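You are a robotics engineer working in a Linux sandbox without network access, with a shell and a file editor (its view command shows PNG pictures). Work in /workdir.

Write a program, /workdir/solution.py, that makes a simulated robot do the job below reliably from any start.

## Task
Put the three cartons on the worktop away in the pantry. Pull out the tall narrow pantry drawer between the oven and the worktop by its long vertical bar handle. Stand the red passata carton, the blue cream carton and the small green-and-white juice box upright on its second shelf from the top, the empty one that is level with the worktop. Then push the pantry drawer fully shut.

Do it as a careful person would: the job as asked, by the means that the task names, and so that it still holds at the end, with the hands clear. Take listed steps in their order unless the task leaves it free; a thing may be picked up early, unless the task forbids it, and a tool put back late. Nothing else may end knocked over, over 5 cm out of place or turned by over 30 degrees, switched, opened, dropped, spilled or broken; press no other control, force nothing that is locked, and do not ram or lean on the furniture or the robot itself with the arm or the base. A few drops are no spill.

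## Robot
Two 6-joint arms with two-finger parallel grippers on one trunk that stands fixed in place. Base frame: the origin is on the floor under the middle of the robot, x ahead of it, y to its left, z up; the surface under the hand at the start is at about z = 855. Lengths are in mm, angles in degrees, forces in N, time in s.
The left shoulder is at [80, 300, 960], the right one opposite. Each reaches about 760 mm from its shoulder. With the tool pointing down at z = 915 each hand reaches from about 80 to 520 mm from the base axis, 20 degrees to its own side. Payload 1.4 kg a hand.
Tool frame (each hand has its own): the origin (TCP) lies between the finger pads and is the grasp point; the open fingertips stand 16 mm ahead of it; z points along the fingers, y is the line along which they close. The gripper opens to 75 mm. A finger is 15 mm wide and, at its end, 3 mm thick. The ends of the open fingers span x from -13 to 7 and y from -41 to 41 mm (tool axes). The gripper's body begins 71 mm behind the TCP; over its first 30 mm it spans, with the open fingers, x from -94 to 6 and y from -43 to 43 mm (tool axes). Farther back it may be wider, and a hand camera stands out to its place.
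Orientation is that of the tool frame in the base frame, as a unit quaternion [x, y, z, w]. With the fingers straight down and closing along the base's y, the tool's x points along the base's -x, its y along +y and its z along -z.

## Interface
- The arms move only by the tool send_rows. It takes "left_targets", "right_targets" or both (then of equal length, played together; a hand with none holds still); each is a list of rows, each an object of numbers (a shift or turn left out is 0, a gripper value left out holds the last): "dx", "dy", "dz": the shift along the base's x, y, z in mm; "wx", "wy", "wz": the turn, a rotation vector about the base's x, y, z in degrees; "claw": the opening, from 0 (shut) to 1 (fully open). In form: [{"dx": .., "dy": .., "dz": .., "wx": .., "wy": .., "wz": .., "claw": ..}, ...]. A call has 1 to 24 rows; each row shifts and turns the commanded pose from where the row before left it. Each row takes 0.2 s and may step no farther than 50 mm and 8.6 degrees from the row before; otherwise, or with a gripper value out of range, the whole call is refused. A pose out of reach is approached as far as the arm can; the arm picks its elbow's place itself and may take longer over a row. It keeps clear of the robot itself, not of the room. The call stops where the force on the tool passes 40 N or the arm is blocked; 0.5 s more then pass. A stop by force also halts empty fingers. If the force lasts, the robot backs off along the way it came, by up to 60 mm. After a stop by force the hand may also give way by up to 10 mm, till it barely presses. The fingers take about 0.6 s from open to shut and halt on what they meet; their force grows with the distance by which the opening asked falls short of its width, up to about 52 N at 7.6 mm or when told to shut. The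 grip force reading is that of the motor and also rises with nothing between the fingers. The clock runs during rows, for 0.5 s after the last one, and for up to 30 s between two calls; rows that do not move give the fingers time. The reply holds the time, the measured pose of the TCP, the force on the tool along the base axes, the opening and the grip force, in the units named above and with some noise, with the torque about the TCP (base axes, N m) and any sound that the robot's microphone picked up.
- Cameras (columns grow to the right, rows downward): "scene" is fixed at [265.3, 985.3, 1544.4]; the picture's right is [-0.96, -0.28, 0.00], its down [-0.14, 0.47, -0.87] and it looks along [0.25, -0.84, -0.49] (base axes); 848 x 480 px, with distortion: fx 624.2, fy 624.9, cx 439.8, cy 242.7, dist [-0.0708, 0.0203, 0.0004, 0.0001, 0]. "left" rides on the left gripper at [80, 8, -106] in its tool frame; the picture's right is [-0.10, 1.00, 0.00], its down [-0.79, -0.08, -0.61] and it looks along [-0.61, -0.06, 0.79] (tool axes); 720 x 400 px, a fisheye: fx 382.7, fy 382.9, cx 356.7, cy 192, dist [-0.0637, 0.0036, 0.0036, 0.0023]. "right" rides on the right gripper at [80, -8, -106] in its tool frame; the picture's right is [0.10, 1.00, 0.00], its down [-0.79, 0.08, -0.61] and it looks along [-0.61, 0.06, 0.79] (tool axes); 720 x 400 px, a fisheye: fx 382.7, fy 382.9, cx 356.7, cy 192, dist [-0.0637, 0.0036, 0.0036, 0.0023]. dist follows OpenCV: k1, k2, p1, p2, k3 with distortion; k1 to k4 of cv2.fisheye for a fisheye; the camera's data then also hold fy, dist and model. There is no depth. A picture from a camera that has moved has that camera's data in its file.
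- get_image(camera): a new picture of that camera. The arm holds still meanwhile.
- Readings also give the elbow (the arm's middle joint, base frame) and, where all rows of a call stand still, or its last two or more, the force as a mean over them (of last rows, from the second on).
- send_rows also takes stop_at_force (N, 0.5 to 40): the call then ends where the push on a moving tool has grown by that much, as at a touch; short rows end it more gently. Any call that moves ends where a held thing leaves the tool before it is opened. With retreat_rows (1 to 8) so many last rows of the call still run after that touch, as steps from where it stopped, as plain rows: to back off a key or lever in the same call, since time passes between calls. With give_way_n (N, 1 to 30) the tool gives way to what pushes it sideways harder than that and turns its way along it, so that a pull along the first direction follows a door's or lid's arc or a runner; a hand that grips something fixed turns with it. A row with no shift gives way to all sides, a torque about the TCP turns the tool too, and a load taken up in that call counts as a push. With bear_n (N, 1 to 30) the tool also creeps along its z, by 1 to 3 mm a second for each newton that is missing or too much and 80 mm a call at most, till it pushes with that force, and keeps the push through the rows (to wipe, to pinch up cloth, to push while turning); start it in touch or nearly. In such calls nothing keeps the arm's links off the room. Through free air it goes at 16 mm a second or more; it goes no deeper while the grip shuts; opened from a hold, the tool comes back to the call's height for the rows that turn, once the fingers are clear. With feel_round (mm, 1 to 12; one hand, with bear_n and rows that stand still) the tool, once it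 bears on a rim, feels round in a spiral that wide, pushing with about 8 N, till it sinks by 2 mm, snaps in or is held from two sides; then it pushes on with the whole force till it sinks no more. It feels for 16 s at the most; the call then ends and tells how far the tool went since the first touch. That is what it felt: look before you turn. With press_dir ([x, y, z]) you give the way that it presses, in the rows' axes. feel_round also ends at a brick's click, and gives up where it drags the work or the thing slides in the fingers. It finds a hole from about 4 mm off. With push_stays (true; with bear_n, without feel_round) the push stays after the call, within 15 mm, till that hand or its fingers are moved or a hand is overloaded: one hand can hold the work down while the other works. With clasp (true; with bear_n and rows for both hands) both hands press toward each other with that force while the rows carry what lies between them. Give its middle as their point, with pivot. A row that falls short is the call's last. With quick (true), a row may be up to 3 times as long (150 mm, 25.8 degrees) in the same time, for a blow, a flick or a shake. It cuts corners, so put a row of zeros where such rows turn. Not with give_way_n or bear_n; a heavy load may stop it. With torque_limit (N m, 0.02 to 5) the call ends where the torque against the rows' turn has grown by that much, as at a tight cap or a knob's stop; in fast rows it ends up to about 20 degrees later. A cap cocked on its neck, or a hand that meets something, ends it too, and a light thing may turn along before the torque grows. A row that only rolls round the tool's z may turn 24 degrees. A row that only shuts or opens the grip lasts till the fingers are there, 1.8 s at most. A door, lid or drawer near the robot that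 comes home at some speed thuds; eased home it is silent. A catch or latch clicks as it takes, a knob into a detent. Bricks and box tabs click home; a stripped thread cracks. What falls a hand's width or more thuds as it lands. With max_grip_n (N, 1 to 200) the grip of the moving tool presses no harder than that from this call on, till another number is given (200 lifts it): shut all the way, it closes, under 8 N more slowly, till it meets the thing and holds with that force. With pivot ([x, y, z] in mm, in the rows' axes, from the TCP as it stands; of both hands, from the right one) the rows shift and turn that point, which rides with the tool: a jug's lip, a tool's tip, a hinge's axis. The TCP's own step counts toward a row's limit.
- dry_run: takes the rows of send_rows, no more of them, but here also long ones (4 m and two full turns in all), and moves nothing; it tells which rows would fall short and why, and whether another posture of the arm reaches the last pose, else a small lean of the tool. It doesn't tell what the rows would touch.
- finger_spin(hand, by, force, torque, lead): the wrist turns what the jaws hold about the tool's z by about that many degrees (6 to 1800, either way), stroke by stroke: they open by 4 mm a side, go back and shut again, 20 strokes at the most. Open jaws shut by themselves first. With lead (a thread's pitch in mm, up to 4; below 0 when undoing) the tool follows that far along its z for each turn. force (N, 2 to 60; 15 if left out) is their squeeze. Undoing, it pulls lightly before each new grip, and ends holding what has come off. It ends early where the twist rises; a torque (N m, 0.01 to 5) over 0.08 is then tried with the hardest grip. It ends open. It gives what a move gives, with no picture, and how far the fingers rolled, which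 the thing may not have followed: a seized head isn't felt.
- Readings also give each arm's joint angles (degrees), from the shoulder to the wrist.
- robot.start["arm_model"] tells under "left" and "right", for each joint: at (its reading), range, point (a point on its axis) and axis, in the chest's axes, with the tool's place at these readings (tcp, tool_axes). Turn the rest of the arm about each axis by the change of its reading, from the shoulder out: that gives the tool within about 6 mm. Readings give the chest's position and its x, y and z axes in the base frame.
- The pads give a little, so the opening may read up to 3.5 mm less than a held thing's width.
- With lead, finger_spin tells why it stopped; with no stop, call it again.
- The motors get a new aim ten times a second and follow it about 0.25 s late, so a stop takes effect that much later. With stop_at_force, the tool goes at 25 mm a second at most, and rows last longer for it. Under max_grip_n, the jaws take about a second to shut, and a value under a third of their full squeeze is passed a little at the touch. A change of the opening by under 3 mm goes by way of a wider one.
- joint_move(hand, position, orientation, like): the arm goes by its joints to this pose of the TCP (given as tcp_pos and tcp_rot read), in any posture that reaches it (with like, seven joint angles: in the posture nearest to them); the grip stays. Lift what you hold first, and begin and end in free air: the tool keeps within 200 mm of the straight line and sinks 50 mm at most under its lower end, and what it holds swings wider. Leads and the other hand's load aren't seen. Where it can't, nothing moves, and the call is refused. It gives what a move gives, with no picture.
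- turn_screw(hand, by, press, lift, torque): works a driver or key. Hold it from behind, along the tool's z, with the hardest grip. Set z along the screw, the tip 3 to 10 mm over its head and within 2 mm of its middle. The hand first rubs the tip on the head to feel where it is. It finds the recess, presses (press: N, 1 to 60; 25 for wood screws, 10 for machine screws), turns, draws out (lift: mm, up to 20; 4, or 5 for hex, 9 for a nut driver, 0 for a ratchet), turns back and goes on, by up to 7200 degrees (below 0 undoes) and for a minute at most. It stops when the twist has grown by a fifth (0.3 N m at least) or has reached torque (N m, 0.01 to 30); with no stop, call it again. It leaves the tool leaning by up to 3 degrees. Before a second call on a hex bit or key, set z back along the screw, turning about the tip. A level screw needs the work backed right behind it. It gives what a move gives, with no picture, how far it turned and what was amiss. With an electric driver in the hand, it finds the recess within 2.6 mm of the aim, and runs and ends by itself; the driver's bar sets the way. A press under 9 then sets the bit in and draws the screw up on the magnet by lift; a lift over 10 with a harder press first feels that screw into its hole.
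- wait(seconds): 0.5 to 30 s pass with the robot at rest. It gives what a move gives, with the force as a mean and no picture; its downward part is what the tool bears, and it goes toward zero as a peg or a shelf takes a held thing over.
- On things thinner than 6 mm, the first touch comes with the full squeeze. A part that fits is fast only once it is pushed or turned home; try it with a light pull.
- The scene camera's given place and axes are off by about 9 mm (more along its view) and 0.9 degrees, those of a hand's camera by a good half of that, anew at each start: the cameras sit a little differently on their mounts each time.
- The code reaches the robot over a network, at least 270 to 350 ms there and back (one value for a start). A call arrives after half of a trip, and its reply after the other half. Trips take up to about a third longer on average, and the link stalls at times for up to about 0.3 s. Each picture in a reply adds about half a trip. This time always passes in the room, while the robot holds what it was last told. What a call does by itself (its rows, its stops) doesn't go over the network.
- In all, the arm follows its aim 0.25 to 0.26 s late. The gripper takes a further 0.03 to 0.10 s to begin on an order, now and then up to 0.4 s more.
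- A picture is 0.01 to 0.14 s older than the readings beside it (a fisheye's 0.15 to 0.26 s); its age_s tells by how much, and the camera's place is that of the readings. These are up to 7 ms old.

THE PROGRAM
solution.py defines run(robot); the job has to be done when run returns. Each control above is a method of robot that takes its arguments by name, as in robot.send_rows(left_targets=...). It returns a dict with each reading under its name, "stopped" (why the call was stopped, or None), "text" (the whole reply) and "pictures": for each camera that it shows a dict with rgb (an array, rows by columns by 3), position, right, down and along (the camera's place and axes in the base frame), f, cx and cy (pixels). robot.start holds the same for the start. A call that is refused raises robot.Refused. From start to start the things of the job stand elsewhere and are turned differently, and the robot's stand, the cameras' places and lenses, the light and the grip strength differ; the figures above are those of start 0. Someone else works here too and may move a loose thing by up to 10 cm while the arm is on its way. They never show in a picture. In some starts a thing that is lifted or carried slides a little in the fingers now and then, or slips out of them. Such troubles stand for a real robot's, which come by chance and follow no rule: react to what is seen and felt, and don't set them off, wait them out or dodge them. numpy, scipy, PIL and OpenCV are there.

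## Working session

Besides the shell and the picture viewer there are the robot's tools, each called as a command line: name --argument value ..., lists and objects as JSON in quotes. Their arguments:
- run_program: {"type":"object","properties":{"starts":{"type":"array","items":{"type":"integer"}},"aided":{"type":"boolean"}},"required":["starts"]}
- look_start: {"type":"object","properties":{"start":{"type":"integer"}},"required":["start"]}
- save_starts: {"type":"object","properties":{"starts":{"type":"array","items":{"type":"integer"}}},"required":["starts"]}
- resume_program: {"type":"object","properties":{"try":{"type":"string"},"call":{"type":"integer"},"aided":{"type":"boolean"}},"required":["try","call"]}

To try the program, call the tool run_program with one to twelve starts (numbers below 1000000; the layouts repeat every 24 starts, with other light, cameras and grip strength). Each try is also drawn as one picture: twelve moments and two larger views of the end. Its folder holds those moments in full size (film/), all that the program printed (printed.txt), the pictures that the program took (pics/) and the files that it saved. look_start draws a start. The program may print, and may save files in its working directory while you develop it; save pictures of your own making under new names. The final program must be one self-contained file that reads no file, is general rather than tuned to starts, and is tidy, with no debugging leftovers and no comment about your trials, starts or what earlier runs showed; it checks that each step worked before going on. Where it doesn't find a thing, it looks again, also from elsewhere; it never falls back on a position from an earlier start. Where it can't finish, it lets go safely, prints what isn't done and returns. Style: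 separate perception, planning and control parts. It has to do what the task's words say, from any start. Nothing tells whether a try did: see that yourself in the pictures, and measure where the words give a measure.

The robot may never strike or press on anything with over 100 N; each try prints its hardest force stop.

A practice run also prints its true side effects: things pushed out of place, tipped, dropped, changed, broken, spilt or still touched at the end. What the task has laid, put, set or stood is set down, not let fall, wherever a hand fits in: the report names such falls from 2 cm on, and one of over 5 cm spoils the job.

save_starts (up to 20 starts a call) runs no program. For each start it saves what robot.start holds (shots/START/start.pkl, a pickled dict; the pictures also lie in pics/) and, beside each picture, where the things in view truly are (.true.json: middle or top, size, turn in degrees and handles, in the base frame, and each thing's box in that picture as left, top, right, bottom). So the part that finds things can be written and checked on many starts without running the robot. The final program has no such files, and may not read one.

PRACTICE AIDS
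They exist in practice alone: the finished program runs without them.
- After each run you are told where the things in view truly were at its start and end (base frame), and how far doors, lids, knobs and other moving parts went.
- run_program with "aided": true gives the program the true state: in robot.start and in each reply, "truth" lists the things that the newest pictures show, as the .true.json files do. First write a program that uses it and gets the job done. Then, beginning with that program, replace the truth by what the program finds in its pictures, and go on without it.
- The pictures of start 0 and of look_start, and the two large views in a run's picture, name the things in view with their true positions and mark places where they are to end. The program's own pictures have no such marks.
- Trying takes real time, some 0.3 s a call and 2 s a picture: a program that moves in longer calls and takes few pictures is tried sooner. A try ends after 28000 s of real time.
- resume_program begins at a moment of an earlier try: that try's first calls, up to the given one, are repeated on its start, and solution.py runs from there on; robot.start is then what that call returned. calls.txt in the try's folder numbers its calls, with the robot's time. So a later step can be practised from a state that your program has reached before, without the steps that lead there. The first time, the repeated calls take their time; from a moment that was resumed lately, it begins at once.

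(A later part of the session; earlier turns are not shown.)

```bash
cd /workdir && cat src/e_job.py
```

```text
# ======================================================================================================
# The job
# ======================================================================================================

PANTRY_MARKS = grid([PANTRY_FRONT + 10], (-230, -145, 0, 165), (880, 1100, 1440))
CORNER_MARKS = np.array([(0, 0, 750), (0, 0, 1000), (-40, 160, 750), (-40, 160, 1000), (-40, -145, 875),
                         (-90, 180, 860), (-90, 400, 860), (-90, 400, 677), (-350, 180, 865)], float)
WORKTOP_MARKS = grid((-480, -360, -240, -130), (210, 330, 450, 570, 690), [WORKTOP + 60])
MARKS_AROUND = grid((-50, 0, 50), (-50, 0, 50), (20, 120))
LANDING_PUSH, CATCH_REACH, SHUT_WITHIN = 3.0, 40.0, 6.0


def other_side(side):
    return "left" if side == "right" else "right"


class Job:
    """The steps of the job and what is known so far. A step that may have to be repeated says whether it is done."""

    def __init__(self, robot):
        self.rig = Rig(robot)
        self.arms = self.rig.arms
        self.start = {camera: self.rig.view(camera, robot.start["pictures"]) for camera in ("scene", *SIDES)}
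        self.layout, self.things, self.doubted, self.lost = None, {}, set(), set()
        self.held, self.faces, self.missed = {}, {}, set()
        self.parked, self.watched = set(), {side: [] for side in SIDES}

    # ---- looking

    @property
    def places(self):
        return {kind: seen.place for kind, seen in self.things.items()}

    @property
    def left_over(self):
        return [kind for kind in CARTONS if not (self.known(kind) and on_shelf(self.places[kind]))]

    def known(self, kind):
        return kind in self.things and kind not in self.doubted

    def planner(self):
        return Planner(self.layout, self.places)

    def look(self, camera):
        """A finder for a new picture, from whose edges the layout has learnt."""
        view = self.rig.view(camera)
        if camera != "scene":
            view.mask_hand(self.layout.mounts[camera], self.arms[camera].width)
        return self.study(view)

    def study(self, view):
        background = view
        if view.camera in self.held:
            load = self.layout.mounts[view.camera].into(self.held[view.camera].load()[:, :3])
            background = changed(view, free=view.free * ~view.outline(load))
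        blocks = [row for kind, place in self.places.items() for row in thing_blocks(kind, place)]
        self.layout = self.layout.fitted(background, blocks)
        screens = self.layout.screens(view) + rail_blocks(self.layout.opening, 10)
        return Finder(view, self.layout.frame(view), screens)

    def note_things(self, finder):
        """Update the cup and the cartons still to be dealt with from a picture, and return their sightings."""
        held = [hold.kind for hold in self.held.values()]
        kinds = [kind for kind in (*self.left_over, CUP) if kind not in held]
        sightings = find_things(finder, kinds, self.places)
        for kind in kinds:
            alone = finder
            for other, place in self.places.items():
                alone = alone if other == kind else alone.without(other, place)
            if kind in self.things and not on_shelf(self.places[kind]) and alone.lacks(kind, self.places[kind]):
                del self.things[kind]
            if kind in sightings:
                self.things[kind] = merged(self.things[kind] if self.known(kind) else None, sightings[kind])
                self.doubted.discard(kind)
                self.lost.discard(kind)
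        return sightings

    def watch(self, side, targets, near=None, distance=450, anew=True):
        """Bring a hand's camera to bear on the targets."""
        self.park(other_side(side))
        space = self.space(side, extra=[OVER_WORKTOP])
        near = self.pose(side) if near is None else near
        pose = self.planner().viewpoint(space, self.start[side], targets, near, self.watched[side] * anew, distance)
        self.watched[side].append(pose)
        self.travel(side, pose, high=True)

    # ---- moving about

    def pose(self, side):
        chain = self.layout.chain(side)
        return chain.pose(chain.tool(self.arms[side].aim))

    def tool(self, side):
        return self.layout.chain(side).tool(self.arms[side].readings)

    def space(self, side, extra=()):
        other = other_side(side)
        arm = self.layout.chain(other).blocks(self.arms[other].readings)
        return self.planner().space(side, extra=[*extra, *arm])

    def go(self, side, poses, pace, free=True):
        self.parked.discard(side)
        self.arms[side].follow(self.layout.chain(side), poses, pace, free)

    def travel(self, side, goal, high=False):
        """Go round all obstacles to the goal; if `high`, over anything that may stand on the worktop."""
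        hold, start = self.held.get(side), self.pose(side)
        spheres = hold.spheres if hold else hand_spheres(round(self.arms[side].width))
        space = self.space(side, extra=[OVER_WORKTOP] * high)
        if high and space.margins(np.array([start, goal]), spheres)[0].min() < 5:
            space = self.space(side)
        self.go(side, space.route(start, goal, spheres, level=bool(hold)), CARRY_PACE if hold else FREE_PACE)

    def park(self, side):
        if side not in self.parked:
            self.travel(side, self.planner().park(side), high=True)
            self.parked.add(side)

    # ---- finding everything

    def get_bearings(self):
        """Recognise the kitchen, and lift both hands over what stands on the worktop."""
        mounts = {side: self.arms[side].tool.inverse() @ self.start[side].given for side in SIDES}
        for side in SIDES:
            self.start[side].mask_hand(mounts[side], FULL_GRIP)
        guesses = find_kitchen(self.start["scene"], mounts)[:5]
        self.layout = max(guesses, key=lambda guess: guess.fitted(self.start["right"]).score)
        for side in SIDES:
            self.go(side, self.pose(side) + [[0, 0, 90, 0, 0], [0, 0, 170, 0, -32]], CARRY_PACE)
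        self.parked.add("right")
        return True

    def survey(self):
        """Learn the errors of both arms from views of the kitchen, and note what stands on the worktop."""
        self.calibrate("left", [PANTRY_MARKS, CORNER_MARKS] * 2)
        views = self.calibrate("right", [WORKTOP_MARKS, PANTRY_MARKS, CORNER_MARKS, WORKTOP_MARKS])
        self.park("right")
        self.note_things(self.look("scene"))
        for view in (views[0], views[-1]):
            self.note_things(self.study(view))
        return True

    def calibrate(self, side, subjects):
        views = []
        for targets in subjects:
            self.watch(side, targets)
            views.append(self.rig.view(side))
        mount = self.layout.mounts[side] = fit_mount(side, self.layout.mounts[side], views)
        for view in views + [self.start[side]]:
            view.mask_hand(mount, FULL_GRIP)
        self.layout = self.layout.calibrated(views + [self.start[side]])
        return views

    def look_for(self, kind):
        """Look for a carton where it was last known to be, then all over the worktop, from several sides."""
        busy = "right" if "left" in self.parked else "left"
        for attempt, side in enumerate((busy, "right", "right", "left", "right")):
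            place = self.places.get(kind)
            if place is not None and (attempt == 0 or on_shelf(place)):
                self.watch(side, place[:3] + MARKS_AROUND, distance=330)
            else:
                self.watch(side, WORKTOP_MARKS)
            for camera in (side, "scene"):
                self.note_things(self.look(camera))
                if self.known(kind):
                    return
        self.lost.add(kind)

    def locate(self):
        """Find the cartons whose places are unknown or in doubt. Returns those that stand on the worktop."""
        for kind in CARTONS:
            if not self.known(kind) and kind not in self.lost:
                self.look_for(kind)
        return [kind for kind in self.left_over if self.known(kind)]

    # ---- the drawer

    def take_bar(self, plan):
        """Grip the handle bar for the stroke that plan(planner) gives, and return that stroke."""
        move = plan(self.planner())
        if not move.possible:
            raise Trouble("no arm can work the pantry drawer")
        side, arm = move.side, self.arms[move.side]
        self.park(other_side(side))
        self.travel(side, move.poses[0], high=True)
        arm.grip(BAR_GRIP)
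        self.look(side)
        move = plan(self.planner(), [side])
        if not move.possible:
            raise Trouble(f"the {side} arm cannot work the pantry drawer")
        self.travel(side, move.poses[0])
        with suppress(Blocked):
            self.go(side, move.poses[1:2], FINE_PACE)
            arm.settle(4)
            if abs(arm.grip(0) - 2 * BAR_RADIUS) < 6:
                return move
        arm.grip(BAR_GRIP)
        self.go(side, move.poses[:1], FINE_PACE)
        self.layout = self.layout.opened(self.layout.opening, 25)
        self.look(side)
        raise Trouble("the fingers did not catch the pantry's handle")

    def slide_drawer(self, side, poses):
        """Move the drawer by its bar, slowly near its catch. Then let go and measure how far it is open."""
        arm, before = self.arms[side], self.layout.opening
        with suppress(Blocked):
            for slow, stretch in itertools.groupby(poses, key=lambda pose: pose[0] < CATCH_REACH):
                self.go(side, list(stretch), HOME_PACE if slow else DRAWER_PACE, free=False)
        bar = (self.tool(side) @ Frame((0, 0, -BAR_DEPTH))).p
        self.layout = self.layout.opened(max(bar[0], 0), 40 if arm.empty else 8)
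        for seen in self.things.values():
            seen.place[0] += on_shelf(seen.place) * (self.layout.opening - before)
        arm.grip(BAR_GRIP)
        self.go(side, backed_off(self.pose(side), BAR_STANDOFF), FINE_PACE)
        self.look(side)
        self.look("scene")

    def open_pantry(self):
        move = self.take_bar(Planner.pull)
        self.slide_drawer(move.side, move.poses[2:-1])
        return self.layout.opening > move.poses[-2, 0] - 35

    def shut_pantry(self):
        move = self.take_bar(Planner.push)
        self.slide_drawer(move.side, [*move.poses[2:-1], move.poses[-2] - [6, 0, 0, 0, 0]])
        return self.layout.opening < SHUT_WITHIN

    # ---- the cartons

    def replanned(self, pick):
        """The same hold, planned for where the carton is now known to be."""
        kind = pick.hold.kind
        return cheapest(self.planner().picks(kind, [pick.side], [pick.hold]) if kind in self.things else [])

    def approach(self, pick):
        """Come up to the carton, looking on the way, and return the corrected pick."""
        side, kind = pick.side, pick.hold.kind
        worst = self.replanned(pick).cost + 8
        self.watch(side, self.places[kind][:3] + MARKS_AROUND, pick.poses[0] + [0, 0, 100, 0, 15], 280, anew=False)
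        self.arms[side].grip(pick.hold.opening)
        self.note_things(self.look(side))
        for _ in range(3):
            pick = self.replanned(pick)
            if pick.cost > worst:
                break
            self.travel(side, pick.poses[0])
            if kind not in self.note_things(self.look(side)):
                self.doubted.add(kind)
                break
            final = self.replanned(pick)
            if final.cost <= worst and np.linalg.norm((final.poses[0] - self.pose(side)) * METRIC) < 25:
                return final
        raise Trouble(f"the {kind.name} does not stand as expected")

    def take(self, pick):
        """Shut the fingers on the carton, note how it sits in them and lift it."""
        side, hold, arm = pick.side, pick.hold, self.arms[pick.side]
        clear, grasp, lifted = pick.poses
        try:
            self.go(side, [clear, grasp + hold.rise], FINE_PACE)
            arm.settle()
            if hold.by_lid:
                self.go(side, [grasp], HOME_PACE, free=False)
            if abs(arm.grip(0) - hold.width - 2) > 7:
                raise Blocked(f"the fingers did not catch the {hold.kind.name} as planned")
        except Blocked:
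            self.doubted.add(hold.kind)
            arm.grip(hold.opening)
            self.go(side, [self.pose(side) + hold.rise, clear], FINE_PACE)
            raise
        place = self.things.pop(hold.kind).place
        self.held[side] = hold = replace(hold, twist=grasp[3] - place[3]) if hold.by_lid else hold
        finder = self.look(side)
        self.held[side] = hold = finder.gripped(hold, self.tool(side))
        self.faces[side] = HeldFace(finder, self.layout.mounts[side], hold)
        arm.bear(hold.kind.weight, hold.carton().out(np.array([[0, 0, hold.kind.height / 2]]))[0])
        self.go(side, [lifted], FINE_PACE)
        arm.settle(5)
        self.has_slid(side)

    def has_slid(self, side):
        """Look how the carton sits in the fingers. Returns whether it has slid by enough to need a new plan."""
        hold = self.held[side]
        found, match = self.faces[side].follow(self.look(side), hold)
        if match > 0.45 and np.linalg.norm(found.load() - hold.load(), axis=1).max() > 4:
            self.held[side] = found
        return self.held[side] is found

    def stand(self, side, level):
        """Lower the held carton until the surface at this level takes its weight, and let go."""
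        arm = self.arms[side]
        self.has_slid(side)
        hold, pose = self.held[side], self.pose(side)
        self.go(side, [hold.pose(*hold.place(pose)[:2], level, pose[3])], HOME_PACE, free=False)
        arm.bear(-LANDING_PUSH)
        for _ in range(4):
            pose = self.pose(side)
            sunk = pose[2] - self.tool(side).p[2]
            if abs(sunk) < 3:
                break
            self.go(side, [pose - [0, 0, sunk, 0, 0]], HOME_PACE, free=False)
        arm.bear(0)
        self.release(side, level)

    def release(self, side, level):
        """Open the fingers, draw back and see whether the carton stands at this level."""
        hold, pose = self.held.pop(side), self.pose(side)
        place = hold.place(pose)
        place[2] = level
        self.things[hold.kind] = Sighting(place, np.diag([25.0, 25, 1, 16]))
        self.doubted.add(hold.kind)
        self.arms[side].grip(hold.release)
        self.go(side, [pose + hold.rise, hold.clear(pose)], FINE_PACE)
        seen = self.look(side).standing(hold.kind, place)
        if seen.outline > 0.6:
            self.things[hold.kind] = merged(self.things[hold.kind], seen)
            self.doubted.discard(hold.kind)

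    def shelve(self, side):
        """Stand the held carton on the shelf, or set it aside if that cannot be done with the way it is held."""
        for _ in range(4):
            move = self.planner().shelve(side, self.held[side])
            if not move.possible:
                break
            self.travel(side, move.poses[0])
            if not self.has_slid(side):
                self.go(side, move.poses[:1], FINE_PACE)
                self.arms[side].settle()
                self.go(side, move.poses[1:4], FINE_PACE * 0.8)
                return self.stand(side, SHELF)
        return self.set_aside(side, self.planner().onward(self.held[side].kind))

    def set_aside(self, side, preferred=None):
        """Stand the held carton on the worktop, on one of the preferred places if it can be done."""
        hold, planner = self.held[side], self.planner()
        for places in filter(None, (preferred, worktop_places(hold.kind))):
            move = planner.set_aside(side, hold, places)
            if move.possible:
                self.travel(side, move.poses[0])
                self.arms[side].settle()
                return self.stand(side, WORKTOP)
        raise Trouble(f"there is no free place to set the {hold.kind.name} down")

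    def resume(self, side):
        """Go on with a carton whose way was cut short: it may have slid, hang by its lid or be gone."""
        hold, pose, arm = self.held[side], self.pose(side), self.arms[side]
        level = level_under(hold.place(pose))
        if arm.empty:
            return self.release(side, level or WORKTOP)
        if arm.width < hold.width - 4:
            self.held[side] = replace(hold, pitch=pose[4], height=hold.kind.height + 12, back=5, by_lid=True)
        self.has_slid(side)
        return self.stand(side, level) if level else self.shelve(side)

    def move_cartons(self):
        """Bring one carton a stage nearer to the shelf."""
        for side in list(self.held):
            self.resume(side)
        kinds = self.locate()
        if not kinds:
            return True
        pick, onward = self.planner().next_pick(kinds, self.missed)
        if not pick.possible:
            self.doubted.update(kinds)
            self.missed.clear()
            raise Trouble("no carton can be brought to the shelf")
        self.missed.add(pick.style)
        self.take(self.approach(pick))
        self.missed.clear()
        if onward:
            self.set_aside(pick.side, onward)
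        else:
            self.shelve(pick.side)
        return False

    # ---- finishing

    def empty_hands(self):
        for side in list(self.held):
            self.set_aside(side)
        return True

    def check_shelf(self):
        """See once more that the cartons stand upright on the shelf."""
        self.doubted.update(kind for kind, place in self.places.items() if on_shelf(place))
        self.locate()
        return True

    def stand_back(self):
        for side in SIDES:
            self.park(side)
        return True

    def not_done(self):
        faults = [f"the {kind.name} was not seen upright on the shelf" for kind in self.left_over]
        if self.layout is not None and self.layout.opening >= SHUT_WITHIN:
            faults.append("the pantry is not shut")
        return faults


def persist(step, attempts):
    """Repeat a step until it says that it is done, and return whether it got there."""
    for _ in range(attempts):
        try:
            if step():
                return True
        except Trouble as trouble:
            print(f"Trouble: {trouble}.")
    return False


def run(robot):
    job = Job(robot)
    if persist(job.get_bearings, 1):
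        if persist(job.survey, 3) and persist(job.open_pantry, 5):
            persist(job.move_cartons, 24)
            if persist(job.empty_hands, 3):
                persist(job.check_shelf, 2)
                persist(job.shut_pantry, 5)
        persist(job.stand_back, 3)
    faults = job.not_done()
    print(f"Not done: {'; '.join(faults)}." if faults else "The three cartons are put away and the pantry is shut.")
```

```bash
cd /workdir && sed -n 1,400p src/b_perception.py
```

```text
# ======================================================================================================
# Perception
# ======================================================================================================

DARK_LINE, ROD, BRIGHT_LINE, ANY_STEP = 2, 3, 4, 0
ARM_DRIFT = np.array([0.15, 0.15, 0.2, 0.25, 0.25, 0.25, 0.01, 0.01])  # degrees from one picture to the next


def reading_frame(reply, side):
    return Frame(reply[f"{side}_tcp_pos"], Rotation.from_quat(reply[f"{side}_tcp_rot"]).as_matrix())


def arm_chain(robot, side, errors=np.zeros(8)):
    """An arm whose joints stand off their readings by errors[:6] and whose base leans by errors[6:]."""
    return Chain(robot @ Frame((60, 300 * SIDES[side], 960), spin(0, errors[6]) @ spin(1, errors[7])), errors[:6])


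class View:
    """One picture with its lens. `given` is the camera's frame as the robot tells it, `readings` the joints'."""

    def __init__(self, camera, picture, readings):
        left, _, right = np.linalg.svd(np.array([picture["right"], picture["down"], picture["along"]]).T)
        self.camera, self.given = camera, Frame(picture["position"], left @ right)
        self.focal, self.centre = np.array([picture["f"], picture["fy"]]), np.array([picture["cx"], picture["cy"]])
        self.distortion, self.fisheye = np.array(picture["dist"], float), picture["model"] == "fisheye"
        self.rgb = np.asarray(picture["rgb"], np.float32)
        self.grey = self.rgb.mean(2)
        self.free = np.ones(self.grey.shape, np.float32)
        self.readings = readings

    def pixels(self, points):
        """Where points in the camera's frame show; far outside the picture for those that cannot."""
        k, z = self.distortion, points[..., 2]
        if self.fisheye:
            r = np.hypot(points[..., 0], points[..., 1]) + 1e-9
            angle = np.arctan2(r, z)
            xy = points[..., :2] * (angle * np.polyval([*k[::-1], 1], angle ** 2) / r)[..., None]
            unseen = angle > 1.3
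        else:
            xy = points[..., :2] / np.maximum(z, 1)[..., None]
            r2 = (xy ** 2).sum(-1, keepdims=True)
            shear = k[[3, 2]]
            xy = xy * (np.polyval([k[4], k[1], k[0], 1], r2) + 2 * (xy @ shear)[..., None]) + shear * r2
            unseen = (r2[..., 0] > 3) | (z < 1)
        return np.where(unseen[..., None], -1e4, xy * self.focal + self.centre)

    def rays(self, pixels):
        matrix = np.array([[self.focal[0], 0, self.centre[0]], [0, self.focal[1], self.centre[1]], [0, 0, 1]])
        undistort = cv2.fisheye.undistortPoints if self.fisheye else cv2.undistortPoints
        xy = undistort(np.asarray(pixels, float).reshape(-1, 1, 2), matrix, self.distortion)[:, 0]
        return unit(np.c_[xy, np.ones(len(xy))])

    def outline(self, points):
        """A mask of the pixels within the hull of these points of the camera's frame."""
        mask = np.zeros(self.grey.shape, np.uint8)
        pixels = self.pixels(points)
        pixels = pixels[pixels[:, 0] > -5e3].astype(np.int32)
        if len(pixels) > 2:
            cv2.fillConvexPoly(mask, cv2.convexHull(pixels), 1)
        return cv2.dilate(mask, np.ones((9, 9), np.uint8)).astype(bool)

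    def mask_hand(self, mount, width):
        """Leave out the pixels that show the gripper itself or lie outside the lens's circle."""
        finger = np.array([(-1, -1, 16), (12, -1, 17), (-16, -1, -5), (-37, -1, -38), (-60, -1, -70),
                           (12, 18, -52), (12, 24, -68), (9, 15, -85)]) + [0, width / 2, 0]
        rows, columns = np.indices(self.grey.shape)
        hidden = np.hypot(columns - self.centre[0], rows - self.centre[1]) > 370
        for part in (finger, finger * [1, -1, 1], grid([7.6], np.linspace(-60, 60, 7), (-64, -110))):
            hidden |= self.outline(mount.into(part))
        self.free = (~hidden).astype(np.float32)

    @cached_property
    def balanced(self):
        return self.rgb / np.median((self.rgb[::4, ::4] + 1) / (self.grey[::4, ::4, None] + 1), (0, 1))

    @cached_property
    def colours(self):
        """For each pixel, from 0 to 1, how clearly it is red, green, blue and yellow."""
        r, g, b = np.moveaxis(self.balanced, -1, 0)
        leads = stack((r - np.maximum(g, b) - 3) / (r + 8), (g - np.maximum(r, b) - 2) / (g + 8),
                      (b - np.maximum(r, g) - 3) / (b + 8), (np.minimum(r, g) - b - 3) / (np.maximum(r, g) + 8))
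        return np.clip((leads - (0.25, 0.03, 0.1, 0.3)) / (0.2, 0.13, 0.16, 0.17), 0, 1).astype(np.float32)

    @cached_property
    def inked(self):
        """The view with a grey picture in which coloured ink of any hue is darker than its surroundings."""
        low, high = self.balanced.min(2), self.balanced.max(2)
        return changed(self, grey=np.maximum(low - 0.2 * (high - low), 0).astype(np.float32))


def changed(thing, **values):
    thing = copy.copy(thing)
    vars(thing).update(values)
    return thing


def sample(image, pixels):
    """The image's values at these pixels, 0 outside."""
    count = pixels.size // 2
    rows = np.zeros((count // 256 + 1, 256, 2), np.float32)
    rows.reshape(-1, 2)[:count] = pixels.reshape(-1, 2)
    values = cv2.remap(image, rows, None, cv2.INTER_LINEAR).reshape(-1, *image.shape[2:])
    return values[:count].reshape(pixels.shape[:-1] + image.shape[2:])


def free_path(eye, directions, blocks):
    """How far each ray goes before it enters one of the blocks."""
    reach = np.full(len(directions), 1e4)
    for row in blocks:
        R = spin(2, row[6])
        half, start = row[3:6] + 0.85 * row[7] - 2, (eye - row[:3]) @ R
        inverse = 1 / (R.T @ directions.T + 1e-9)
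        middle, span = -np.atleast_2d(start).T * inverse, half[:, None] * np.abs(inverse)
        enter, leave = (middle - span).max(0), (middle + span).min(0)
        reach = np.where((enter > 0) & (enter < leave), np.minimum(reach, enter), reach)
    return reach


# ---- straight edges: where the kitchen, the cameras and the hands are

def kitchen_edges(opening, eye):
    """Rows (one end, other end, darker side or 0, sort, whether it moves with the drawer) as seen from eye."""
    rows = []

    def edge(u, v, z, look, moves=False, faces=()):
        ends = np.array([np.broadcast_to(span, 2) for span in (u, v, z)], float).T + [opening * moves, 0, 0]
        if not faces or any(np.dot(eye - ends[0], face) > 0 for face in faces):
            rows.append([*ends.ravel(), *((0, 0, 0, look) if np.isscalar(look) else (*look, 1)), moves])

    front, side, top = PANTRY_FRONT, PANTRY_SIDE, 1468.8
    edge(0, 0, (240, 1390), ROD, True)
    edge(front, -768.6, (875, 1444), (0, 1, 0))
    edge(front, (-768, -146), 875.1, (0, 0, 1))
    edge(-48.5, -230.8, (973, 1260), (0, 1, 0))
    edge(-48.5, (-669, -231), 972.5, (0, 0, -1))
    edge(front, -773, (143, 875), DARK_LINE)
    edge(front, (-750, -150), 746, DARK_LINE)
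    edge(-48.2, (-1050, side), top, (1, 0, -1))
    edge((-631, -50), side, top, (0, 1, -1))
    edge(-631.6, side, (860, top), (1, 0, 0))
    edge((-631, -100), 172, WORKTOP, (0, -1, 1))
    edge(WORKTOP_FRONT, (172, 1400), WORKTOP, (1, 0, -1))
    edge(WORKTOP_FRONT, (196, 1400), 826.3, (1, 0, 1))
    edge(WALL, (172, 1400), WORKTOP, DARK_LINE)
    edge(-104.3, 196, (143, 800), (0, -1, 0))
    for z in (384, 677):
        edge(-104.3, (196, 1080), z, DARK_LINE)
    if eye[1] < 150:
        edge(front, side, (880, 1440), (-1, -1, 0))
    if opening < 40:
        edge(front, 145.3, (143, 1444), (0, 1, 0), True)
        edge(front, (-145, 145), 1443.8, (0, 0, 1), True)
        edge(front, -145.9, (875, 1444), (0, -1, 0))
        edge(front, -147.7, (143, 875), DARK_LINE)
        edge(front, (-1050, -150), 143, (0, 0, -1))
        return np.array(rows)
    edge(front, 147, (200, 1440), ANY_STEP, True, [(1, 0, 0), (0, 1, 0)])
    edge(-66, 147, (200, 1440), ANY_STEP, True, [(-1, 0, 0), (0, 1, 0)])
    edge(-66, -147, (200, 1440), ANY_STEP, True, [(-1, 0, 0), (0, -1, 0)])
    edge(front, 147.4, (200, 1440), ANY_STEP, False, [(1, 0, 0), (0, -1, 0)])
    for sign in (1, -1):
        for z, up in ((562, 1), (839.6, -1), (SHELF, 1), (1119, -1), (1130, 1)):
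            edge((-45, opening - 85), 128 * sign, z, ANY_STEP, False, [(0, sign, 0), (0, 0, up)])
        for z in (RAIL_HEIGHT, RAIL_HEIGHT + 280):
            edge((-45, opening - 85), RAIL_SIDE * sign, z, BRIGHT_LINE)
    return np.array(rows)


def finger_edges(side):
    """The outline of the open fingers as their own camera sees it, in the tool frame."""
    rows, half = [], FULL_GRIP / 2
    for sign in (1, -1):
        inner = [(x, sign * (half - 1.1), z) for x, z in ((-1.2, 12), (-15.7, -5), (-26.4, -22), (-36.9, -38))]
        outer = [(11.9, sign * (half + y), z) for y, z in ((-1.6, 14), (4.4, -18.4), (18.3, -51.8))]
        for line, dark in ((inner, sign), (outer, -sign)):
            rows += [[*a, *b, 0, dark, 0, 1, 0] for a, b in zip(line, line[1:])]
    sign = SIDES[side]
    rows.append([7.6, 6 * sign, -64, 7.6, 26 * sign, -64, 0, 0, -1, 1, 0])
    rows.append([7.7, -2 * sign, -74, 7.7, -22 * sign, -74, 0, 0, -1, 1, 0])
    return np.array(rows)


class EdgeMarks:
    """Points every few pixels along the visible parts of a model's edges."""

    def __init__(self, view, frame, edges, blocks=(), spacing=9):
        points = np.linspace(edges[:, :3], edges[:, 3:6], 240, axis=1)[:, 3:-3]
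        pixels = view.pixels(frame.into(points))
        run = np.minimum(np.linalg.norm(np.diff(pixels, axis=1, prepend=pixels[:, :1]), axis=2), 50).cumsum(1)
        chosen = (np.diff(run // spacing, axis=1, prepend=0) > 0) & (sample(view.free, pixels) > 0.99)
        to_eye = points[chosen] - frame.p
        chosen[chosen] = free_path(frame.p, unit(to_eye), blocks) > np.linalg.norm(to_eye, axis=1) - 10
        edges = edges[np.nonzero(chosen)[0]]
        self.view, self.points, self.pixels, self.moves = view, points[chosen], pixels[chosen], edges[:, 10:]
        direction = unit(edges[:, 3:6] - edges[:, :3])
        self.along = unit(view.pixels(frame.into(self.points + direction)) - self.pixels)
        self.across = self.along[:, ::-1] * [-1, 1]
        self.sort = np.where(edges[:, 9] == 1, np.sign(self.offsets(frame, edges[:, 6:9])), edges[:, 9])
        rim = unit(np.cross(direction, self.points - frame.p)) * BAR_RADIUS
        self.half_width = np.abs(self.offsets(frame, rim)) * (self.sort == ROD)

    def offsets(self, frame, shift=0.0):
        """How far the marks move across their edges with the camera at this frame."""
        return ((self.view.pixels(frame.into(self.points + shift)) - self.pixels) * self.across).sum(1)

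    def peaks(self, reach):
        """For each mark, in half pixels from -reach to reach, where the picture has an edge of its sort."""
        pad = int(self.half_width.max()) + 3
        steps = np.arange(-reach - pad, reach + pad + 1.0)
        at = self.pixels[:, None] + steps[:, None] * self.across[:, None]
        rows = [sample(self.view.grey, at + k * self.along[:, None]) for k in (-3, -1.5, 0, 1.5, 3)]
        grey = np.mean(rows, 0)
        slope, curve = gaussian_filter1d(grey, 0.9, order=1), 1.5 * gaussian_filter1d(grey, 1.1, order=2)
        askew = gaussian_filter1d(np.abs(rows[4] + rows[3] - rows[1] - rows[0]) / 9, 1)
        sort = self.sort[:, None]
        strength = np.select([np.abs(sort) == 1, sort == DARK_LINE, sort == BRIGHT_LINE],
                             [-sort * slope, curve, -curve], np.abs(slope))
        strength = np.maximum(strength - 0.7 * askew, 0) / (gaussian_filter1d(grey, 3) + 25)
        strength *= gaussian_filter1d(sample(self.view.free, at), 1) > 0.99
        for i in np.flatnonzero(self.sort == ROD):
            flanks = [np.interp(steps + sign * self.half_width[i], steps, strength[i]) for sign in (1, -1)]
            strength[i] = np.sqrt(flanks[0] * flanks[1])
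        a, b, c = strength[:, :-2], strength[:, 1:-1], strength[:, 2:]
        mark, step = np.nonzero((b > a) & (b >= c) & (b > 0.008) & (np.abs(steps[1:-1]) < reach - 1))
        a, b, c = a[mark, step], b[mark, step], c[mark, step]
        where = 2 * (steps[step + 1] + 0.5 * (a - c) / (a - 2 * b + c) + reach)
        weight, low = b * b / (b * b + 0.03 ** 2), where.astype(int)
        table = np.zeros((len(self.pixels), 4 * reach + 2))
        np.add.at(table, (mark, low), weight * (1 - where + low))
        np.add.at(table, (mark, low + 1), weight * (where - low))
        return table


def align(peaks, slopes, start, tries, noise):
    """Find the standard normal x that best lays marks, moved by slopes @ (x - start), on their peaks.
    Returns x, its information matrix, a score and each mark's support."""
    reach = peaks.shape[1] // 4
    places, marks, size = np.arange(peaks.shape[1]) / 2 - reach, np.arange(len(peaks)), len(start)

    def blurred(table, width):
        return gaussian_filter1d(table, 2 * width, mode="constant") * 2 * width * np.sqrt(2 * np.pi)

    def lookup(table, xs):
        return table[marks, np.clip(np.round(2 * ((xs - start) @ slopes.T + reach)).astype(int), 0, len(places) - 1)]

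    def scores(table, xs):
        return (np.log1p(np.minimum(lookup(table, xs), 1) / 0.3) - 0.35).sum(1) - (xs ** 2).sum(1)

    xs, widths = start[None], [1.5, 1.0]
    if tries:
        xs = np.vstack([xs, np.random.default_rng(0).normal(size=(tries, size))])
        xs = xs[np.argsort(-scores(blurred(peaks, max(2, reach / 10)), xs))[:30]]
        widths = [w for w in (6, 4, 3, 2) if w <= max(2, reach / 8)] + widths
    for width in widths:
        mass, moment = blurred(peaks, width), blurred(peaks * places, width)
        for _ in range(4):
            support = lookup(mass, xs)
            target = lookup(moment, xs) / (support + 1e-6) + slopes @ start
            weight = support / (support + 0.3) / noise ** 2
            information = (slopes.T * weight[:, None]) @ slopes + np.eye(size)
            xs = np.linalg.solve(information, ((weight * target) @ slopes)[..., None])[..., 0]
    score = scores(mass, xs)
    best = np.argmax(score)
    return xs[best], information[best], score[best], support[best]


@dataclass
class EdgeFit:
    """Parameters with their covariance, a score, and the share of the marks that lie on an edge."""
    mean: np.ndarray
    cov: np.ndarray
    score: float = 0.0
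    found: float = 0.0


def fit_edges(mean, cov, marks_at, shifts_of, noise, peaks_of=EdgeMarks.peaks, tries=3000):
    """Improve a Gaussian estimate of parameters by a picture's edges. marks_at(p) gives the marks for the
    parameters p, and shifts_of(marks, p, q) how far those move across their edges if p becomes q."""
    root, x, fit = np.linalg.cholesky(cov), np.zeros(len(mean)), EdgeFit(mean, cov)
    for tries in (tries, 0, 0):
        marks = marks_at(fit.mean)
        if len(marks.points) < 12:
            return EdgeFit(mean, cov)
        slopes = np.transpose([50 * shifts_of(marks, fit.mean, fit.mean + 0.02 * step) for step in root.T])
        reach = int(np.clip(3 * np.percentile(np.linalg.norm(slopes, axis=1), 80), 10, 64)) if tries else 8
        x, information, score, support = align(peaks_of(marks, reach), slopes, x, tries, noise)
        fit = EdgeFit(mean + root @ x, root @ np.linalg.solve(information, root.T), score, np.mean(support > 0.2))
    return fit


def fit_mount(side, mount, views):
    """Correct a hand camera's frame in the tool frame by the fingers that it sees."""
    whole = changed(views[0], free=np.ones_like(views[0].free))

    def peaks_of(marks, reach):
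        return np.mean([changed(marks, view=changed(whole, grey=view.grey)).peaks(reach) for view in views], 0)

    fit = fit_edges(np.zeros(6), np.diag(np.array([3, 3, 6, 0.3, 0.3, 0.3]) ** 2),
                    lambda p: EdgeMarks(whole, mount.nudged(p), finger_edges(side)),
                    lambda marks, p, q: marks.offsets(mount.nudged(q)), 1.0, peaks_of)
    return mount.nudged(fit.mean)


def arm_covariance():
    """An arm's base leans a little. Its joints are off by a few degrees, which mostly cancel at the fingertips."""
    chain, spread = Chain(), np.diag(np.array([1.2, 2.5, 2.5, 3.0, 2.5, 2.5]) ** 2)
    middle = np.array([0, 27, 93, 60, 0, 0])
    slopes = (chain.tool(middle + np.eye(6)).p - chain.tool(middle).p).T
    return block_diag(np.linalg.inv(np.linalg.inv(spread) + slopes.T @ slopes / 14 ** 2), 0.25 ** 2, 0.8 ** 2)


class Layout:
    """A Gaussian estimate of where the robot stands in the kitchen, how the scene camera and the arms
    differ from what is told of them, and how far the pantry is open."""
    PARTS = {"robot": slice(0, 3), "scene": slice(3, 9), "left": slice(9, 17), "right": slice(17, 25),
             "opening": slice(25, 26)}

    def __init__(self, stand, mounts):
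        self.mean, self.mounts, self.score = np.r_[stand, np.zeros(23)], mounts, 0.0
        self.cov = block_diag(np.diag(np.array([20, 20, 1.5, 5, 5, 10, 0.6, 0.6, 0.6]) ** 2),
                              arm_covariance(), arm_covariance(), 0.25)

    @property
    def robot(self):
        return upright(np.insert(self.mean[:3], 2, 0))

    @property
    def opening(self):
        return self.mean[-1]

    def chain(self, side):
        return arm_chain(self.robot, side, self.mean[self.PARTS[side]])

    def frame(self, view):
        """Where the picture was taken from."""
        if view.camera == "scene":
            return (self.robot @ view.given).nudged(self.mean[self.PARTS["scene"]])
        return self.chain(view.camera).tool(view.readings[view.camera]) @ self.mounts[view.camera]

    def loosened(self, part, spread):
        extra = np.zeros(len(self.mean))
        extra[self.PARTS[part]] = np.square(spread)
        return changed(self, cov=self.cov + np.diag(extra))

    def opened(self, opening, spread):
        return changed(self, mean=np.r_[self.mean[:-1], opening], cov=block_diag(self.cov[:-1, :-1], spread ** 2))

    def screens(self, view):
        """What may hide something from this camera, apart from loose things."""
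        blocks = fixed_blocks() + pantry_blocks(max(self.opening, 0.0)) + trunk_blocks(self.robot)
        for side, readings in view.readings.items():
            if side != view.camera:
                blocks += self.chain(side).blocks(readings)
        return blocks

    def fitted(self, view, things=()):
        """The estimate improved by the kitchen's edges in the picture, if enough of them are found."""
        def marks_at(mean):
            layout = changed(self, mean=mean)
            frame = layout.frame(view)
            return EdgeMarks(view, frame, kitchen_edges(layout.opening, frame.p), layout.screens(view) + list(things))

        def shifts_of(marks, old, new):
            return marks.offsets(changed(self, mean=new).frame(view), marks.moves * [new[-1] - old[-1], 0, 0])

        prior = self if view.camera == "scene" else self.loosened(view.camera, ARM_DRIFT)
        fit = fit_edges(prior.mean, prior.cov, marks_at, shifts_of, 2.5)
        if view.camera != "scene" and fit.found < 0.8:
            wider = fit_edges(prior.mean, self.loosened(view.camera, 4 * ARM_DRIFT).cov, marks_at, shifts_of, 2.5)
            fit = wider if wider.score > fit.score + 15 else fit
        return changed(self, mean=fit.mean, cov=fit.cov, score=self.score + fit.score) if fit.found > 0.3 else prior

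    def calibrated(self, views):
        """Fit all pictures. Each gets a turn to go first, so that one false match cannot mislead the rest."""
        results = []
        for first in range(len(views)):
            layout = self
            for view in views[first:] + views[:first]:
                layout = layout.fitted(view)
            results.append(layout)
        return max(results, key=lambda layout: layout.score)


def kitchen_yaws(view):
    """Ways in which the robot may face, from the directions of level lines in the picture."""
    lines = cv2.createLineSegmentDetector().detect(view.grey.astype(np.uint8))[0][:, 0]
    ends = [view.rays(lines[:, i:i + 2]) @ view.given.R.T for i in (0, 2)]
    normal = unit(np.cross(*ends))
    length = np.linalg.norm(lines[:, :2] - lines[:, 2:], axis=1)
    level = (np.abs(normal[:, 2]) > 0.15) & (np.abs(normal[:, 2]) < 0.97) & (length > 20)
    angles = np.degrees(np.arctan2(normal[level, 1], normal[level, 0])) % 90
    votes = gaussian_filter1d(np.histogram(angles, 180, (0, 90), weights=length[level])[0], 2, mode="wrap")
    tops = np.flatnonzero((votes > np.roll(votes, 1)) & (votes >= np.roll(votes, -1)))
    tops = tops[np.argsort(-votes[tops])[:3]] / 2 + 0.25
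    return [yaw for top in tops for yaw in -top - np.arange(0, 360, 90) if -215 < yaw < -55]


def find_kitchen(view, mounts):
    """Layouts that fit the scene picture, the best first."""
    grey = np.log(cv2.GaussianBlur(view.grey, (0, 0), 1) + 25)
```

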